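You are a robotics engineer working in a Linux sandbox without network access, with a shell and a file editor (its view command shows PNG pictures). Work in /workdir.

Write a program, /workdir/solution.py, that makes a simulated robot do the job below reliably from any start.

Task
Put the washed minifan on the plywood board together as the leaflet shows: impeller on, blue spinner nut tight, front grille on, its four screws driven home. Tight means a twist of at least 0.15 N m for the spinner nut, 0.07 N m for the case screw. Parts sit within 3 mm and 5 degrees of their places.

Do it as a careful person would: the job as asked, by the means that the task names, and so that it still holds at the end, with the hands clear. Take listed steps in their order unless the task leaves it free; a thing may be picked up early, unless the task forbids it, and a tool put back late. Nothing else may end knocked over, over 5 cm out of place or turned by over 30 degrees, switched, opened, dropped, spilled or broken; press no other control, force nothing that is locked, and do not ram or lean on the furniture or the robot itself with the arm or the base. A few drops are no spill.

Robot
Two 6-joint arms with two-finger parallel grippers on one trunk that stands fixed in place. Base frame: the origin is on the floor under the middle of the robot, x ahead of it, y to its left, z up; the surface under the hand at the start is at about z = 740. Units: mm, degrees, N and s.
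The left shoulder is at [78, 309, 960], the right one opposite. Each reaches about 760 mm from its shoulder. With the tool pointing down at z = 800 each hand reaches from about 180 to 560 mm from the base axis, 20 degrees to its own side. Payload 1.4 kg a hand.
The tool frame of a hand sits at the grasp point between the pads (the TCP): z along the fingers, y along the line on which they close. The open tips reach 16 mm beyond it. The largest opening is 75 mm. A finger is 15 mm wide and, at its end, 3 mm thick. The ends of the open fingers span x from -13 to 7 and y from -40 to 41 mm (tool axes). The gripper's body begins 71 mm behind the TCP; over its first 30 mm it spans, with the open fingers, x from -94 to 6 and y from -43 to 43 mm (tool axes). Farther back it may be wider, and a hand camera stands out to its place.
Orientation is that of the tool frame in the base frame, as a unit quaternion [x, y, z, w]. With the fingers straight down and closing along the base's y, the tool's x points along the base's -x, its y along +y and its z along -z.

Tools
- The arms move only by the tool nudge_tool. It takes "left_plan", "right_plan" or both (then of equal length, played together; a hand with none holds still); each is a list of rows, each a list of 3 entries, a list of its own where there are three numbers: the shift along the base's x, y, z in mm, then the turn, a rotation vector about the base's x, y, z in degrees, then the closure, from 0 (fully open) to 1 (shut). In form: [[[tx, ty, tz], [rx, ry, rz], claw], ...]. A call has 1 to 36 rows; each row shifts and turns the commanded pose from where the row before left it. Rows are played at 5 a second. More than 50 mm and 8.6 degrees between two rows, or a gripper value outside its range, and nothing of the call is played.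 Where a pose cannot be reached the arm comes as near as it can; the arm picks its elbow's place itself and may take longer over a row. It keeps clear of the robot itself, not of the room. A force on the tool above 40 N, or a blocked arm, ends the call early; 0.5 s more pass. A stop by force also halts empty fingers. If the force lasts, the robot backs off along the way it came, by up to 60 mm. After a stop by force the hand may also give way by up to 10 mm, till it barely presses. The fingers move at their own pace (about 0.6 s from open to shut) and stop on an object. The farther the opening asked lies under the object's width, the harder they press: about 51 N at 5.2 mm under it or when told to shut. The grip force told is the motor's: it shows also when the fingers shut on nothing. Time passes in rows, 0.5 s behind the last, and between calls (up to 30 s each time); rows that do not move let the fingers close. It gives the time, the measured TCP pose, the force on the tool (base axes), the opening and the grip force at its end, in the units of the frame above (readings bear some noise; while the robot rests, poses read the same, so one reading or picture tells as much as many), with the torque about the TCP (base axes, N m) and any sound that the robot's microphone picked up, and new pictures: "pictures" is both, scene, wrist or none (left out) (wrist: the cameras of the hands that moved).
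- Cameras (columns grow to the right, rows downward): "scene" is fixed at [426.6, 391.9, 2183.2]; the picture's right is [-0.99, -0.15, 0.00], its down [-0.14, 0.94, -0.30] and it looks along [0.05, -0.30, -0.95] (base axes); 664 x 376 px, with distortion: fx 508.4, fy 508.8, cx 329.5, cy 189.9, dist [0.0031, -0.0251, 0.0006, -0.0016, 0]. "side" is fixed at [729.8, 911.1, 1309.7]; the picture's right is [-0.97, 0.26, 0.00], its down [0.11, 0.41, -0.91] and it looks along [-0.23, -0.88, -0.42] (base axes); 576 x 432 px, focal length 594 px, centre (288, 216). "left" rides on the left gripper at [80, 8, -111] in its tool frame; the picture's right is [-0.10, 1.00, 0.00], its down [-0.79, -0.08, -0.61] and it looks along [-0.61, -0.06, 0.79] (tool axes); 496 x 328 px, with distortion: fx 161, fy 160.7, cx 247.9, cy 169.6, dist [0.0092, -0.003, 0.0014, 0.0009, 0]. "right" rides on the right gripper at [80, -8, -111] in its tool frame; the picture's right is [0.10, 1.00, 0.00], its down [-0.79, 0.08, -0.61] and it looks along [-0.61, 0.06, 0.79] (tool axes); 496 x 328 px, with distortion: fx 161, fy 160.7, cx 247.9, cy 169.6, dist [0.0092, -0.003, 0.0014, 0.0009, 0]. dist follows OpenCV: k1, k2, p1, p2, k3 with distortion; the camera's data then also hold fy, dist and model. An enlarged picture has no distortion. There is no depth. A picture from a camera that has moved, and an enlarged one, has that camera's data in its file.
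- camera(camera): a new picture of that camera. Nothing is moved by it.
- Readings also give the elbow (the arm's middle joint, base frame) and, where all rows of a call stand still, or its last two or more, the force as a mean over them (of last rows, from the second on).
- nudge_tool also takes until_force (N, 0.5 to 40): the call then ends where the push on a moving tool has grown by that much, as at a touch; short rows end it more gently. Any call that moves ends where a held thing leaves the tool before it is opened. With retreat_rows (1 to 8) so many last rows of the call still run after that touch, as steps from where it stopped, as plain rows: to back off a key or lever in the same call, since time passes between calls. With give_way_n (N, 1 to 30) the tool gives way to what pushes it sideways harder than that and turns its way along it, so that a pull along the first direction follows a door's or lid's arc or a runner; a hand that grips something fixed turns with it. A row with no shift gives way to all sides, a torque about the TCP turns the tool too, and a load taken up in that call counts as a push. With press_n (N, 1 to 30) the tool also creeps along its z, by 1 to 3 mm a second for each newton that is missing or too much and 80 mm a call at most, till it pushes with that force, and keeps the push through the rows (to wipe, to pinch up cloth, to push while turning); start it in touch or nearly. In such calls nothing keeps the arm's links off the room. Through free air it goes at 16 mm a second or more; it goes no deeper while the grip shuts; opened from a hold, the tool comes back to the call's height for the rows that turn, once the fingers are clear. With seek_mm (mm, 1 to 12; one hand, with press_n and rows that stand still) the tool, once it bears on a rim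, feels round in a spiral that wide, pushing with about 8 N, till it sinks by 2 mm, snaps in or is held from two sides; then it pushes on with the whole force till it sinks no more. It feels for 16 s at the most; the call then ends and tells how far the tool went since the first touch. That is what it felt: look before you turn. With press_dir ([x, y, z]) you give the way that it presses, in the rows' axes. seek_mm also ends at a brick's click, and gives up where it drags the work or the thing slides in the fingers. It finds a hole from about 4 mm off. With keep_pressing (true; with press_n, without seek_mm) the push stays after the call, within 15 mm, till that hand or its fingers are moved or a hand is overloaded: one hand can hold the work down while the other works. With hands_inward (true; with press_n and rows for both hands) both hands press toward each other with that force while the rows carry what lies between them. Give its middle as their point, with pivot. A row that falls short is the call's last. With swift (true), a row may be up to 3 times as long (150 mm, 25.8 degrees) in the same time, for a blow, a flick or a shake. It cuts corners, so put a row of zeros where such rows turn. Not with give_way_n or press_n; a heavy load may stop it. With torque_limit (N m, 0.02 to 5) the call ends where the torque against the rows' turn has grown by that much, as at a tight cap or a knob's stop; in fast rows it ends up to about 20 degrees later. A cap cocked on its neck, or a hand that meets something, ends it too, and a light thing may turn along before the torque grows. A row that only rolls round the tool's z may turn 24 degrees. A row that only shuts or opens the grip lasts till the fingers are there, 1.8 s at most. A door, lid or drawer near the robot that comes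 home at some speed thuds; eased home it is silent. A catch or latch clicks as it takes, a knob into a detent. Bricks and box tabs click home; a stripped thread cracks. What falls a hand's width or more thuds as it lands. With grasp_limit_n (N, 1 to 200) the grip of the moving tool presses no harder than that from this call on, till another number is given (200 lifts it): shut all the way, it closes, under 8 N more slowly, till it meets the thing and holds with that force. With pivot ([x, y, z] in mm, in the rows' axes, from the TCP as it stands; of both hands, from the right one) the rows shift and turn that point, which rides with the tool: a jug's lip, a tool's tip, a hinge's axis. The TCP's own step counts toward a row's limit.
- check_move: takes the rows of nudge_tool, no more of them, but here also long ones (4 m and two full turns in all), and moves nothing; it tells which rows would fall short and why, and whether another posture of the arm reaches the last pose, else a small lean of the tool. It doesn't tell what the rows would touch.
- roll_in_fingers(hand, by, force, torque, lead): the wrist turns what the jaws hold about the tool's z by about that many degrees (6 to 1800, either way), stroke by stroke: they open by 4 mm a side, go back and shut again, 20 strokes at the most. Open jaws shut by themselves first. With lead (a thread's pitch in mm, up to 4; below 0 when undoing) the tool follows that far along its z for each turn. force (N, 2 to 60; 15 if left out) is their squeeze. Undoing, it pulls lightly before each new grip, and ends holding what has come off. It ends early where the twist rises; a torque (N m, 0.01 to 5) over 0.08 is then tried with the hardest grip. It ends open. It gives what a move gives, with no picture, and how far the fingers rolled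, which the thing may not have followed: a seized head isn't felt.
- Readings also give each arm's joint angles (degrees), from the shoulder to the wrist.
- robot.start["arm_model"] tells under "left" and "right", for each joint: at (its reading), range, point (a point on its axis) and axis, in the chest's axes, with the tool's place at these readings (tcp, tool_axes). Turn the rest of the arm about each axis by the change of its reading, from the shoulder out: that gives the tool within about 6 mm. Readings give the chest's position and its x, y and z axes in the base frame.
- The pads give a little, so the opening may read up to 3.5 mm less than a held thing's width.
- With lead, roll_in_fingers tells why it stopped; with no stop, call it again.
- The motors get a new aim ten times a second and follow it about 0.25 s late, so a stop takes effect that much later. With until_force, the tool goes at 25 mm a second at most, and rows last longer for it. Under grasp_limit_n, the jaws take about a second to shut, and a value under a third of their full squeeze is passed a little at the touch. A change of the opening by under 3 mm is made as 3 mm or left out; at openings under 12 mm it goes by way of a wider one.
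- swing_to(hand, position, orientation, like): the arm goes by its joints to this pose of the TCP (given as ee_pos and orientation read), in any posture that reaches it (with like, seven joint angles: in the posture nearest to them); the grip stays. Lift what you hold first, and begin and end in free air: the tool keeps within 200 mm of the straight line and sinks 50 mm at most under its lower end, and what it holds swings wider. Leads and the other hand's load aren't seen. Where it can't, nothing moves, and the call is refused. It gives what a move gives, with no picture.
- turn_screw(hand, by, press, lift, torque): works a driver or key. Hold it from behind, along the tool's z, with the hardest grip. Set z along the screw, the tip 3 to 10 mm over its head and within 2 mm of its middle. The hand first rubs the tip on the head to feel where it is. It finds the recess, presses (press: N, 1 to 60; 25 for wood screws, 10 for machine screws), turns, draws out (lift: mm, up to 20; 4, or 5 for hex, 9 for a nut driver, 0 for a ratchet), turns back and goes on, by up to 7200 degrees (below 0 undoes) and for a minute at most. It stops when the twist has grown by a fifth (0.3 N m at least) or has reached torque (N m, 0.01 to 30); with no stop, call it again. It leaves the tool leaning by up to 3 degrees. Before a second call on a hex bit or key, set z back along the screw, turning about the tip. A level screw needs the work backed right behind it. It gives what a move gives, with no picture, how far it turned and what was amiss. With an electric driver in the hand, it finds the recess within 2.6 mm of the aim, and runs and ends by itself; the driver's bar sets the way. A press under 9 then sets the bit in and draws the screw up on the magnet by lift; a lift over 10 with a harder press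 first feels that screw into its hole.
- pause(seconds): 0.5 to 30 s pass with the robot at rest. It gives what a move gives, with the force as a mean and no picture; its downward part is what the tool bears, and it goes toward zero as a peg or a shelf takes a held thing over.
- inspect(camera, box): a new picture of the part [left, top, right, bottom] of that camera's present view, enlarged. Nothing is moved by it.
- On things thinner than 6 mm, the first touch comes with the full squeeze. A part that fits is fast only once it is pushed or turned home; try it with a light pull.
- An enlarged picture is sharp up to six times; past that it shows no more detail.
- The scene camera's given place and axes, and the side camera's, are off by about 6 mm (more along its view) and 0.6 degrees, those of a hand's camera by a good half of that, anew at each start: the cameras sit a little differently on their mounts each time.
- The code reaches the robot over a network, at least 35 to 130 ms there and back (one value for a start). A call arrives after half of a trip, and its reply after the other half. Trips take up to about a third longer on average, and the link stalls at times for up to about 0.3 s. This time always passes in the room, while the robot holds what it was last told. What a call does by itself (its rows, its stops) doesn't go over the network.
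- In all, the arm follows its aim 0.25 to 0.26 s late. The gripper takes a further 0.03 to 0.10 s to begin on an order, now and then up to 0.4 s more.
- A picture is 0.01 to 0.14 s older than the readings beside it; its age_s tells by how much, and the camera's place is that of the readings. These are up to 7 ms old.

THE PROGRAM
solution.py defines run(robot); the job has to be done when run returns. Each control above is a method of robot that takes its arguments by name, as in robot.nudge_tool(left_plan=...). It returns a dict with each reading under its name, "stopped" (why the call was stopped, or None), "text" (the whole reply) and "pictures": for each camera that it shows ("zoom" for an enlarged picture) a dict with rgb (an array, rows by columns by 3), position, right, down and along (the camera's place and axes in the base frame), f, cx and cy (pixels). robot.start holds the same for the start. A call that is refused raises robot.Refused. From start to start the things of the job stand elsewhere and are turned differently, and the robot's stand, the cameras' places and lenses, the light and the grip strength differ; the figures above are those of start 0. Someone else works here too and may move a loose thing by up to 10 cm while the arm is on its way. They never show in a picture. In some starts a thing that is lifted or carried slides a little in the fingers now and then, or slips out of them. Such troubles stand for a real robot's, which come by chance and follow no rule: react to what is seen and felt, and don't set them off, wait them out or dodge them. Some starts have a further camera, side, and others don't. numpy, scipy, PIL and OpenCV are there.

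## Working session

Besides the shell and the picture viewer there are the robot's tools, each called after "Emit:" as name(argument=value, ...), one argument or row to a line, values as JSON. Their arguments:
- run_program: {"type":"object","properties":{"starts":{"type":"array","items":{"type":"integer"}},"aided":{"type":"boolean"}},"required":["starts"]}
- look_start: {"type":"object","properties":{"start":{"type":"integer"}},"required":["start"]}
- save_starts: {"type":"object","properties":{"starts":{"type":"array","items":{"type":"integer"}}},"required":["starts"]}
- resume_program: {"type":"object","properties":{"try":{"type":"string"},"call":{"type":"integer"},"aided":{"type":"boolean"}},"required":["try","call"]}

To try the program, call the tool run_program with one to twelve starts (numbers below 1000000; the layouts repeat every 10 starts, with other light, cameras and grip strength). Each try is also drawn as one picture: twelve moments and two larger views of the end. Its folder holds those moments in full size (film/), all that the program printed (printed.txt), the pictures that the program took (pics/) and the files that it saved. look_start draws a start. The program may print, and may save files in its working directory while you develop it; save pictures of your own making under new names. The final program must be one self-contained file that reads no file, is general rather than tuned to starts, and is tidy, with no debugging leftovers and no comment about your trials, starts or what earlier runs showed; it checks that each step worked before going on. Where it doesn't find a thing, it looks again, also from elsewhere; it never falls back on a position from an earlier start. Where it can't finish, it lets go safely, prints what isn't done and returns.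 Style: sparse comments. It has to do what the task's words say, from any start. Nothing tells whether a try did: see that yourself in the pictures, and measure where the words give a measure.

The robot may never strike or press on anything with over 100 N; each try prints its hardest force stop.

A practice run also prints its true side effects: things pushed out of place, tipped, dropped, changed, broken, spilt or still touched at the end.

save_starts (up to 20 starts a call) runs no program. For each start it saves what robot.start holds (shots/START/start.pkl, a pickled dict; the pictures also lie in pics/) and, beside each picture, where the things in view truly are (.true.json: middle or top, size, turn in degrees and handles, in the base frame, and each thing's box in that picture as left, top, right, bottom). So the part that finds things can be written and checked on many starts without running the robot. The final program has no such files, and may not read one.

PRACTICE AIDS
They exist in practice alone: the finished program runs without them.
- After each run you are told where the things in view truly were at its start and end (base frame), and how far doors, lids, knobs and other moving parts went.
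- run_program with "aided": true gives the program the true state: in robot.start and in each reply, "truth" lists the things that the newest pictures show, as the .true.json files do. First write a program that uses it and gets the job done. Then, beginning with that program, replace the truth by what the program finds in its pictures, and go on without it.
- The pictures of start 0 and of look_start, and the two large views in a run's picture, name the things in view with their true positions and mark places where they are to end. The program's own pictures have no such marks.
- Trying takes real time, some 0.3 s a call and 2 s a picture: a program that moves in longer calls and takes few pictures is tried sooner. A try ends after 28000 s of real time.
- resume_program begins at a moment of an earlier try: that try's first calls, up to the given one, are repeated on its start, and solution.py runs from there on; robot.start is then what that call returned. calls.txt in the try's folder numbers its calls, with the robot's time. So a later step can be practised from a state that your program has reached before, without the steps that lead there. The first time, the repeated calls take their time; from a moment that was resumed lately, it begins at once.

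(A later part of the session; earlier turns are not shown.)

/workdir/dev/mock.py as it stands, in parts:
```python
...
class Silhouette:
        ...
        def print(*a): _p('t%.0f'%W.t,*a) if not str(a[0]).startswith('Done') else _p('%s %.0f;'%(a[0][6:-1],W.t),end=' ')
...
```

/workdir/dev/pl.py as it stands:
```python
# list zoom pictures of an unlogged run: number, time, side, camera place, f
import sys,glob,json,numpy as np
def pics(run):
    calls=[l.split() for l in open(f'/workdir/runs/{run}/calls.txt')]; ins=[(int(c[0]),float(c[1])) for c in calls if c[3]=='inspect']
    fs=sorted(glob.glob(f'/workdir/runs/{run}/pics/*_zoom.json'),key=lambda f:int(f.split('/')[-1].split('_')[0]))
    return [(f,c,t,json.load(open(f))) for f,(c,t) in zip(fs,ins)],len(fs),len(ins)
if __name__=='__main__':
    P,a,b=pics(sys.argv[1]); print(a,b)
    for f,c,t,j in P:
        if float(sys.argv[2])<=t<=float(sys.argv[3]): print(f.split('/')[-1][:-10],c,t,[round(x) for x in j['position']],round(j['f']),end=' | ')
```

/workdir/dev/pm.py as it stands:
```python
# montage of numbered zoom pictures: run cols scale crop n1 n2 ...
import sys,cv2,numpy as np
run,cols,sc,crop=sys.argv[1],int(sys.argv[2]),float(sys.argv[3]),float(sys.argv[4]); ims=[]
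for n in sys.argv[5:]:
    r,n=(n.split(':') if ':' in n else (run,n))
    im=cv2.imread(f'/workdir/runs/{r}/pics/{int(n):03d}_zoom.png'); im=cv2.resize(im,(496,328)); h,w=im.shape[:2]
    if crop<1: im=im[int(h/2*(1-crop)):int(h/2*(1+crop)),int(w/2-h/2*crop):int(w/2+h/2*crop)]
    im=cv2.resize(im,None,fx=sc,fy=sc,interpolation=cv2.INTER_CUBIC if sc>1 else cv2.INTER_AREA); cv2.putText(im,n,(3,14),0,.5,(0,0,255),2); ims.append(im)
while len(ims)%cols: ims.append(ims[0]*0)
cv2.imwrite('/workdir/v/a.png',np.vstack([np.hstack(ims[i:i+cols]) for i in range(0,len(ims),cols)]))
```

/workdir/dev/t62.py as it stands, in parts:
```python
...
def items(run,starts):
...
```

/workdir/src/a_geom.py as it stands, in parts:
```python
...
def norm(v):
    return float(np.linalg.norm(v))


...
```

View /workdir/runs/057_start163/film.png

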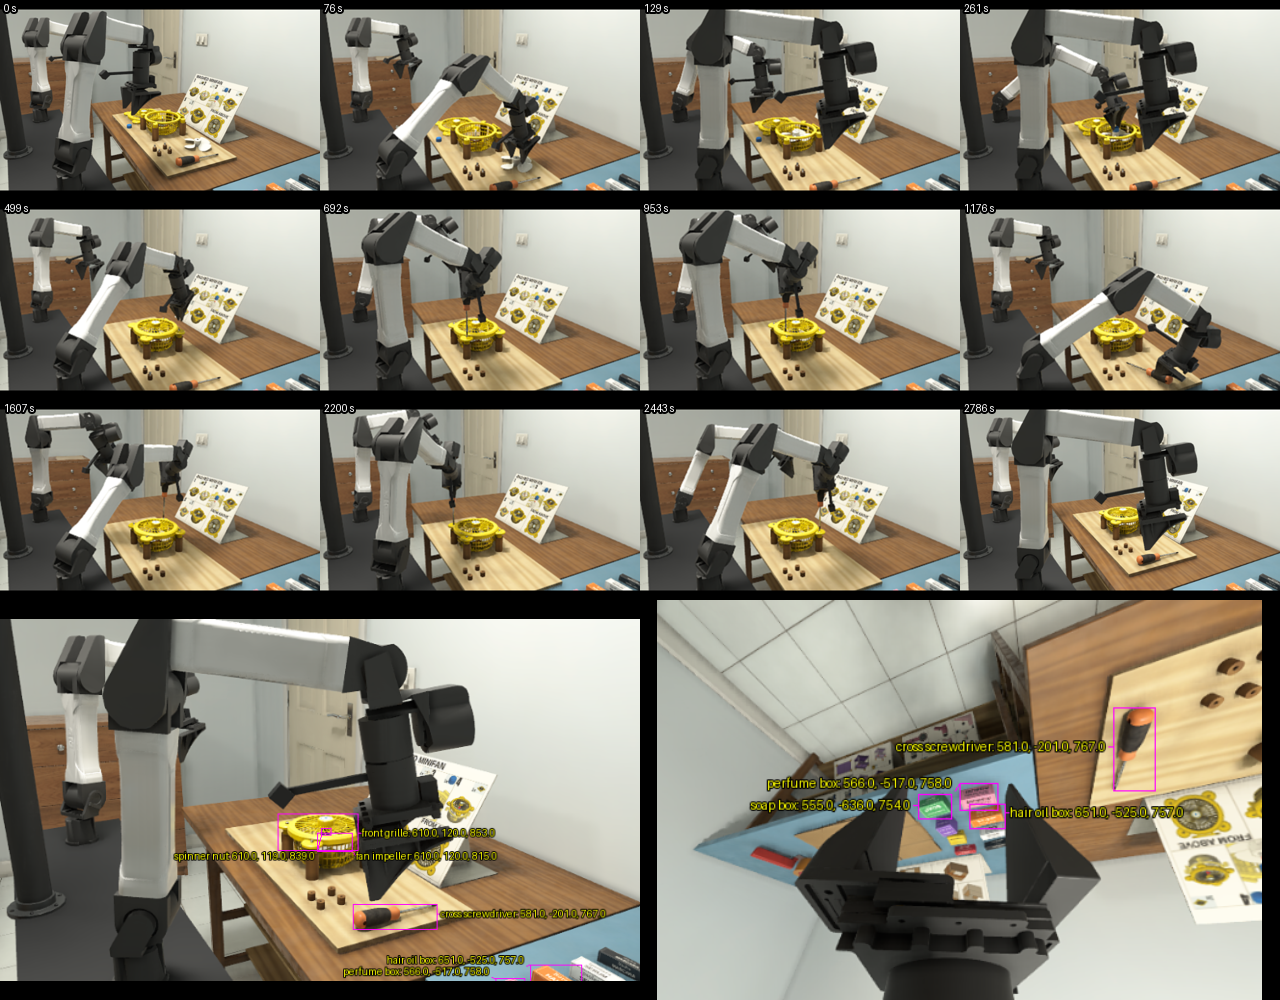

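```bash
cd /workdir && cat > /tmp/heads.py <<'E'
import sys,json,numpy as np,cv2
sys.path.insert(0,'dev')
from pl import pics
rows=[]
for s in range(160,170):
    P,a,b=pics(f'057_start{s}')
    pts=[]
    for f,c,t,j in P:
        im_w,im_h=(2*j['cx'],2*j['cy'])
        p,al,r,d=(np.array(j[k],float) for k in('position','along','right','down'))
        pts.append((f,t,p,al,j))
    if s==160: print({k:v for k,v in P[300][3].items()}, cv2.imread(P[300][0][:-5]+'.png').shape)
    out=[]
    for f,t,p,al,j in pts:
        if t<450: continue
        r,d=np.array(j['right']),np.array(j['down'])
        w,h=j.get('width',496),j.get('height',328)
        ray=al+r*(w/2-j['cx'])/j['f']+d*(h/2-j['cy'])/j['f']
        out.append((f,t,p+ray*(846-p[2])/ray[2],p))
    groups=[]
    for o in out:
        for g in groups:
            if np.linalg.norm(np.median([x[2] for x in g],0)-o[2])<65: g.append(o);break
        else: groups.append([o])
    print(s,a,b,[(len(g),np.median([x[2] for x in g],0)[:2].round().tolist(),g[0][1],g[-1][1]) for g in groups if len(g)>12])
E
python3 /tmp/heads.py; sed -n '/def shot/,/return/p' src/*.py | head -50
```

```text
{'position': [411.2, 335.4, 1141.1], 'right': [0.5472, 0.8357, 0.0462], 'down': [0.2203, -0.1971, 0.9553], 'along': [0.8075, -0.5126, -0.292], 'f': 307.1, 'cx': 482.6, 'cy': 329.2, 'age_s': 0.042} (324, 496, 3)
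160 411 411 [(21, [521.0, 20.0], 475.7, 1807.2), (81, [522.0, -59.0], 479.6, 2189.2), (46, [390.0, -171.0], 581.6, 2251.7), (75, [637.0, -237.0], 959.6, 2189.5), (39, [492.0, -351.0], 1825.0, 2194.4)]
161 364 364 [(21, [265.0, -231.0], 460.4, 2121.1), (53, [407.0, -137.0], 510.3, 2084.8), (21, [503.0, -78.0], 514.8, 2116.8), (50, [531.0, -15.0], 531.1, 1689.9), (48, [655.0, -184.0], 1019.9, 2020.4), (38, [519.0, -307.0], 1707.1, 2025.3)]
162 335 335 [(55, [395.0, 2.0], 481.0, 1546.3), (15, [459.0, -0.0], 484.2, 1541.3), (19, [422.0, -95.0], 518.2, 914.5), (48, [575.0, -164.0], 522.6, 1929.6), (35, [405.0, -159.0], 522.8, 897.6), (36, [565.0, 8.0], 934.5, 1558.3)]
163 547 547 [(13, [570.0, -92.0], 474.7, 588.9), (37, [476.0, -27.0], 480.1, 2754.8), (42, [410.0, 1.0], 521.8, 2302.2), (25, [433.0, -84.0], 552.7, 1284.2), (59, [383.0, -150.0], 557.6, 1288.9), (28, [609.0, 56.0], 580.2, 2540.1), (57, [551.0, -194.0], 592.8, 2779.9), (22, [481.0, -310.0], 614.9, 2686.3), (20, [969.0, 365.0], 1303.4, 2260.9), (23, [974.0, 4.0], 1307.9, 1967.7), (108, [572.0, -17.0], 1308.2, 2635.6)]
164 441 441 [(88, [518.0, -8.0], 504.8, 2501.2), (98, [395.0, -138.0], 577.5, 2478.1), (19, [354.0, -240.0], 634.1, 2505.7), (54, [648.0, -177.0], 1261.3, 2365.0), (50, [513.0, -311.0], 2022.5, 2370.3)]
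165 408 408 [(13, [531.0, -5.0], 491.9, 1786.3), (73, [528.0, -53.0], 565.1, 2257.4), (45, [402.0, -162.0], 664.8, 981.4), (68, [655.0, -232.0], 1001.1, 2136.6), (46, [514.0, -310.0], 1803.7, 2141.7)]
166 554 554 [(13, [570.0, -173.0], 450.0, 2570.9), (24, [278.0, -263.0], 467.1, 2542.7), (30, [456.0, 16.0], 483.1, 1955.0), (91, [469.0, -102.0], 487.6, 1959.7), (19, [594.0, -63.0], 539.7, 2458.2), (20, [415.0, -141.0], 539.9, 758.6), (55, [400.0, -274.0], 610.6, 2574.8), (14, [473.0, -368.0], 783.3, 2513.7), (75, [640.0, -177.0], 1187.2, 2402.0), (56, [591.0, -480.0], 1977.5, 2463.7)]
167 328 328 [(60, [447.0, -14.0], 491.3, 1595.9), (44, [407.0, -184.0], 526.8, 909.8), (14, [502.0, -85.0], 531.7, 909.5), (46, [610.0, -74.0], 548.2, 1266.8), (43, [566.0, -252.0], 560.2, 1981.5)]
168 393 393 [(19, [265.0, -232.0], 453.2, 2208.8), (74, [528.0, -17.0], 468.6, 2201.4), (29, [526.0, -17.0], 472.2, 1377.7), (13, [473.0, -82.0], 544.1, 2205.0), (42, [404.0, -146.0], 577.6, 2169.2), (44, [656.0, -197.0], 941.6, 2107.8), (44, [517.0, -295.0], 1722.0, 2112.7)]
169 392 392 [(13, [582.0, -171.0], 467.9, 599.2), (26, [460.0, 9.0], 512.8, 1743.9), (56, [475.0, -57.0], 516.9, 1744.2), (13, [490.0, -378.0], 625.0, 2237.6), (42, [431.0, -229.0], 678.3, 1002.4), (55, [647.0, -121.0], 1023.0, 2299.7), (49, [615.0, -369.0], 1763.1, 2189.0)]
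    def shot(self, point=None, radius=0.0):
        """A picture of a ball round the point, or of the whole view, with the gripper masked."""
        self.wide.camera = self.pose @ self.mount
        size = np.array(self.wide.free.shape[::-1])
        middle, half = size / 2, size / 2
        if point is not None:
            depth = max(self.wide.local(point)[2], 30)
            half = size * np.clip(self.wide.f * radius * norm(self.wide.local(point)) / depth ** 2 / size[1], 1 / 12, 0.5)
            middle = np.clip(self.wide.pixel(point), half, size - half)
        box = [int(round(a)) for a in np.r_[middle - half, middle + half]]
        shot = Shot(self.robot.inspect(camera=self.side, box=box)["pictures"]["zoom"], self.wide.camera)
        shot.hide_gripper(self.pose, self.gap)
        return shot
```

```bash
cd /workdir && cat > /tmp/heads.py <<'E'
import sys,json,numpy as np,cv2
sys.path.insert(0,'dev')
from pl import pics
tiles=[]
for s in range(163,170):
    P,a,b=pics(f'057_start{s}')
    out=[]
    for f,c,t,j in P:
        if t<450: continue
        p,al,r,d=(np.array(j[k],float) for k in('position','along','right','down'))
        ray=al+r*(248-j['cx'])/j['f']+d*(163-j['cy'])/j['f']
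        out.append((f,t,p+ray*(896-p[2])/ray[2],p,j))
    groups=[]
    for o in out:
        for g in groups:
            if np.linalg.norm(np.median([x[2] for x in g],0)-o[2])<30: g.append(o);break
        else: groups.append([o])
    big=sorted(sorted(groups,key=len)[-4:],key=lambda g:np.median([x[1] for x in g]))
    print(s,[(len(g),np.median([x[2] for x in g],0)[:2].round().tolist(),g[-2][1],g[-1][1]) for g in big])
    row=[]
    for g in big:
        m=np.median([x[2] for x in g],0)
        g=[x for x in g if np.linalg.norm(x[2]-m)<14]
        k=max(i for i in range(3,len(g)) if g[i][1]-g[i-3][1]<45)
        f,t,_,p,j=g[k]
        q=g[k][2]-[0,0,48]-p
        u,v=(j['f']*np.dot(q,j[a])/np.dot(q,j['along'])+j[c] for a,c in(('right','cx'),('down','cy')))
        im=cv2.imread(f[:-5]+'.png')
        im=cv2.resize(cv2.getRectSubPix(im,(110,70),(float(u),float(v))),None,fx=2.4,fy=2.4,interpolation=cv2.INTER_CUBIC)
        cv2.putText(im,f'{s} {t:.0f}s',(3,14),0,.5,(0,0,255),2); row.append(im)
    g=big[0]; m=np.median([x[2] for x in g],0); g=[x for x in g if np.linalg.norm(x[2]-m)<14]
    k=min(i for i in range(len(g)-3) if g[i+3][1]-g[i][1]<35)+1
    f,t,_,p,j=g[k]; q=g[k][2]-[0,0,48]-p
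    u,v=(j['f']*np.dot(q,j[a])/np.dot(q,j['along'])+j[c] for a,c in(('right','cx'),('down','cy')))
    im=cv2.resize(cv2.getRectSubPix(cv2.imread(f[:-5]+'.png'),(110,70),(float(u),float(v))),None,fx=2.4,fy=2.4,interpolation=cv2.INTER_CUBIC)
    cv2.putText(im,f'{s} loose {t:.0f}s',(3,14),0,.5,(255,0,0),2)
    tiles.append(np.hstack([im]+row))
cv2.imwrite('v/a.png',np.vstack(tiles))
E
python3 /tmp/heads.py
```

```text
163 [(80, [385.0, -73.0], 1288.9, 2754.8), (130, [545.0, 54.0], 1963.4, 1968.0), (48, [395.0, 64.0], 2297.2, 2302.2), (47, [534.0, -79.0], 2635.9, 2641.6)]
164 [(77, [390.0, -75.0], 1236.5, 1241.3), (49, [611.0, -69.0], 1598.1, 1622.4), (65, [494.0, 50.0], 2003.5, 2003.9), (50, [504.0, -197.0], 2352.4, 2370.3)]
165 [(54, [401.0, -83.0], 981.4, 1798.6), (76, [615.0, -77.0], 1442.3, 1446.8), (59, [506.0, 22.0], 1781.0, 1786.3), (55, [511.0, -190.0], 2136.6, 2141.7)]
166 [(48, [402.0, -182.0], 1147.4, 1168.0), (69, [604.0, -72.0], 1599.1, 1617.7), (54, [444.0, -30.0], 1940.7, 1959.7), (56, [566.0, -268.0], 2445.2, 2463.7)]
167 [(38, [408.0, -108.0], 905.0, 909.8), (49, [579.0, 12.0], 1261.5, 1266.8), (49, [434.0, 37.0], 1595.7, 1595.9), (39, [552.0, -136.0], 1911.9, 1917.0)]
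168 [(39, [399.0, -78.0], 918.1, 922.6), (42, [616.0, -73.0], 1243.8, 1248.8), (86, [502.0, 46.0], 1705.0, 1705.2), (51, [509.0, -194.0], 2107.8, 2112.7)]
169 [(48, [428.0, -147.0], 997.6, 1002.4), (48, [610.0, -27.0], 1371.1, 1390.7), (56, [457.0, 8.0], 1743.9, 1744.2), (49, [585.0, -197.0], 2169.1, 2189.0)]
```

View /workdir/v/a.png

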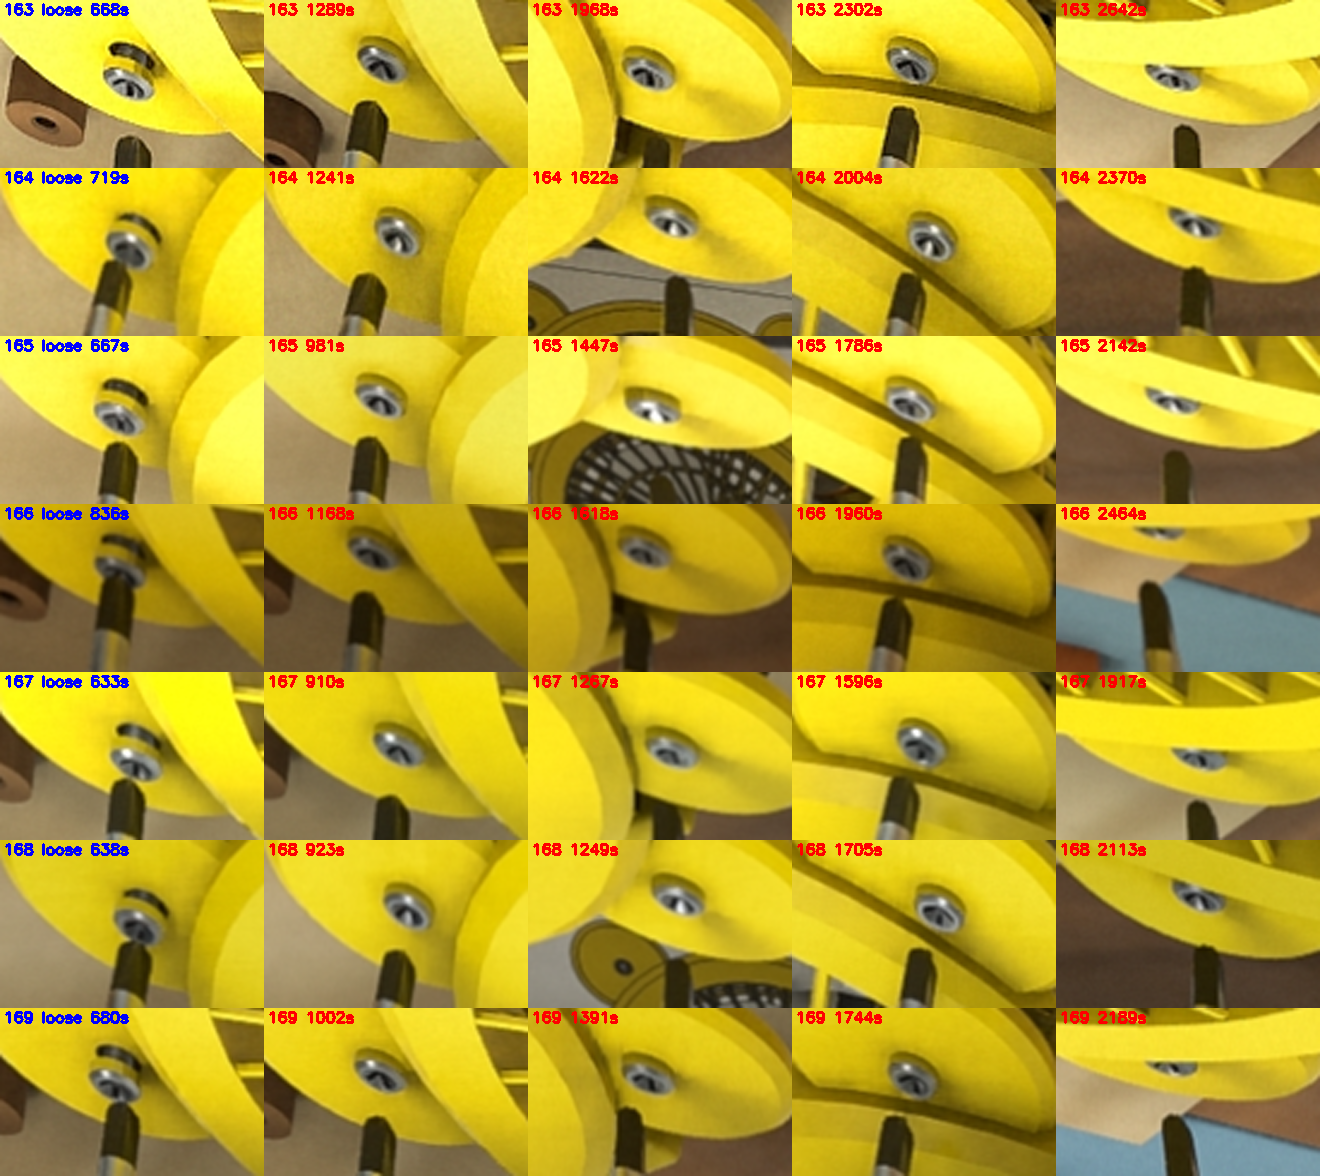

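```bash
cd /workdir && python3 dev/pl.py 057_start166 2435 2466; echo; python3 dev/pm.py 057_start166 2 1.3 1 $(python3 dev/pl.py 057_start166 2425 2466 | tail -1 | tr '|' '\n' | awk 'NF{print $1}' | tail -4); grep -n -i -E "open\(|pickle|imwrite|imread|np\.load|np\.save|truth|trial|debug|start [0-9]|sleep" solution.py; sed -n 1,14p solution.py; tail -32 solution.py; cmp solution.py runs/057_start169/solution.py && echo "same as validated"
```

```text
554 554
1928 1855 2445.2 [510, 224, 1014] 552 | 1937 1864 2458.2 [207, -75, 1013] 258 | 1938 1865 2458.4 [207, -75, 1013] 687 | 1941 1868 2463.5 [510, 225, 1013] 158 | 1942 1869 2463.7 [510, 225, 1013] 546 | 
from contextlib import suppress
from itertools import chain, cycle, islice, product, tee

import cv2
import numpy as np
from scipy.ndimage import median_filter
from scipy.spatial import ConvexHull
from scipy.spatial.transform import Rotation

# Units: mm, degrees, N. A pose is a 4 x 4 matrix.
X, Y, Z = np.eye(3)


def norm(v):

def restore_board(hand):
    """The screwdriver goes back first, unless its place is out of reach till the board is back."""
    with suppress(Failed):
        return_driver(hand)
    empty(hand)
    return_board(hand)


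def run(robot):
    left, right = Hand(robot, "left"), Hand(robot, "right")
    work = [("board in reach", draw_board, left, right), ("impeller on", put_impeller, right),
            ("spinner nut tight", put_nut, left), ("grille on", put_grille, left, right),
            ("screws in", put_screws, right, left), ("screws driven home", drive_screws, right, left)]
    clearing = [("left hand empty", empty, left), ("left hand clear", left.park), ("right hand empty", empty, right),
                ("board back", restore_board, right), ("screwdriver back", return_driver, right), ("right hand clear", right.park)]

    def succeeds(name, step, *hands):
        try:
            step(*hands)
        except (Failed, robot.Refused) as trouble:
            print(f"Not done: {name} ({trouble}).")
            return False
        print(f"Done: {name}.")
        return True

    while work and succeeds(*work.pop(0)):
        pass
    for name, *_ in work:
        print(f"Not done: {name}.")
    for step in clearing:
        succeeds(*step)
same as validated
```

View /workdir/v/a.png

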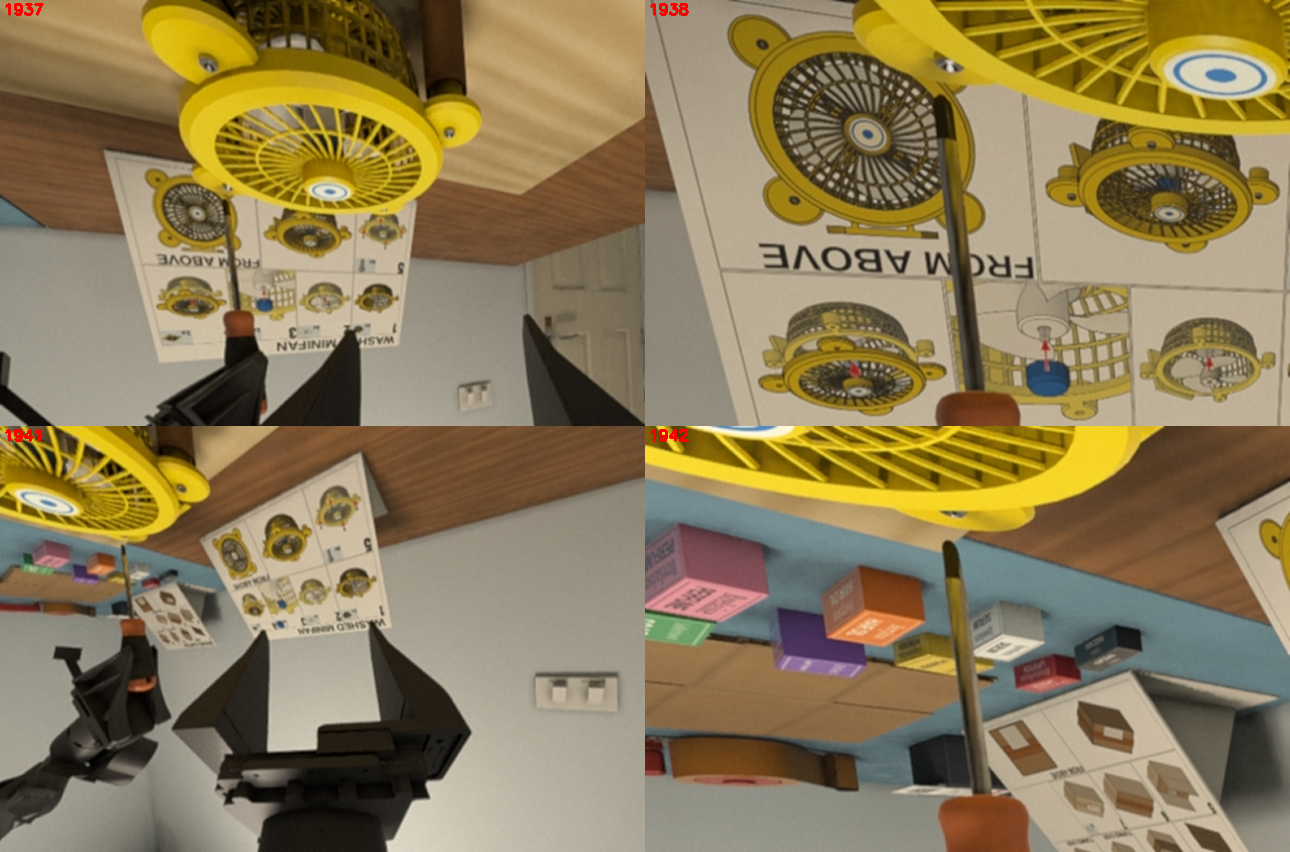

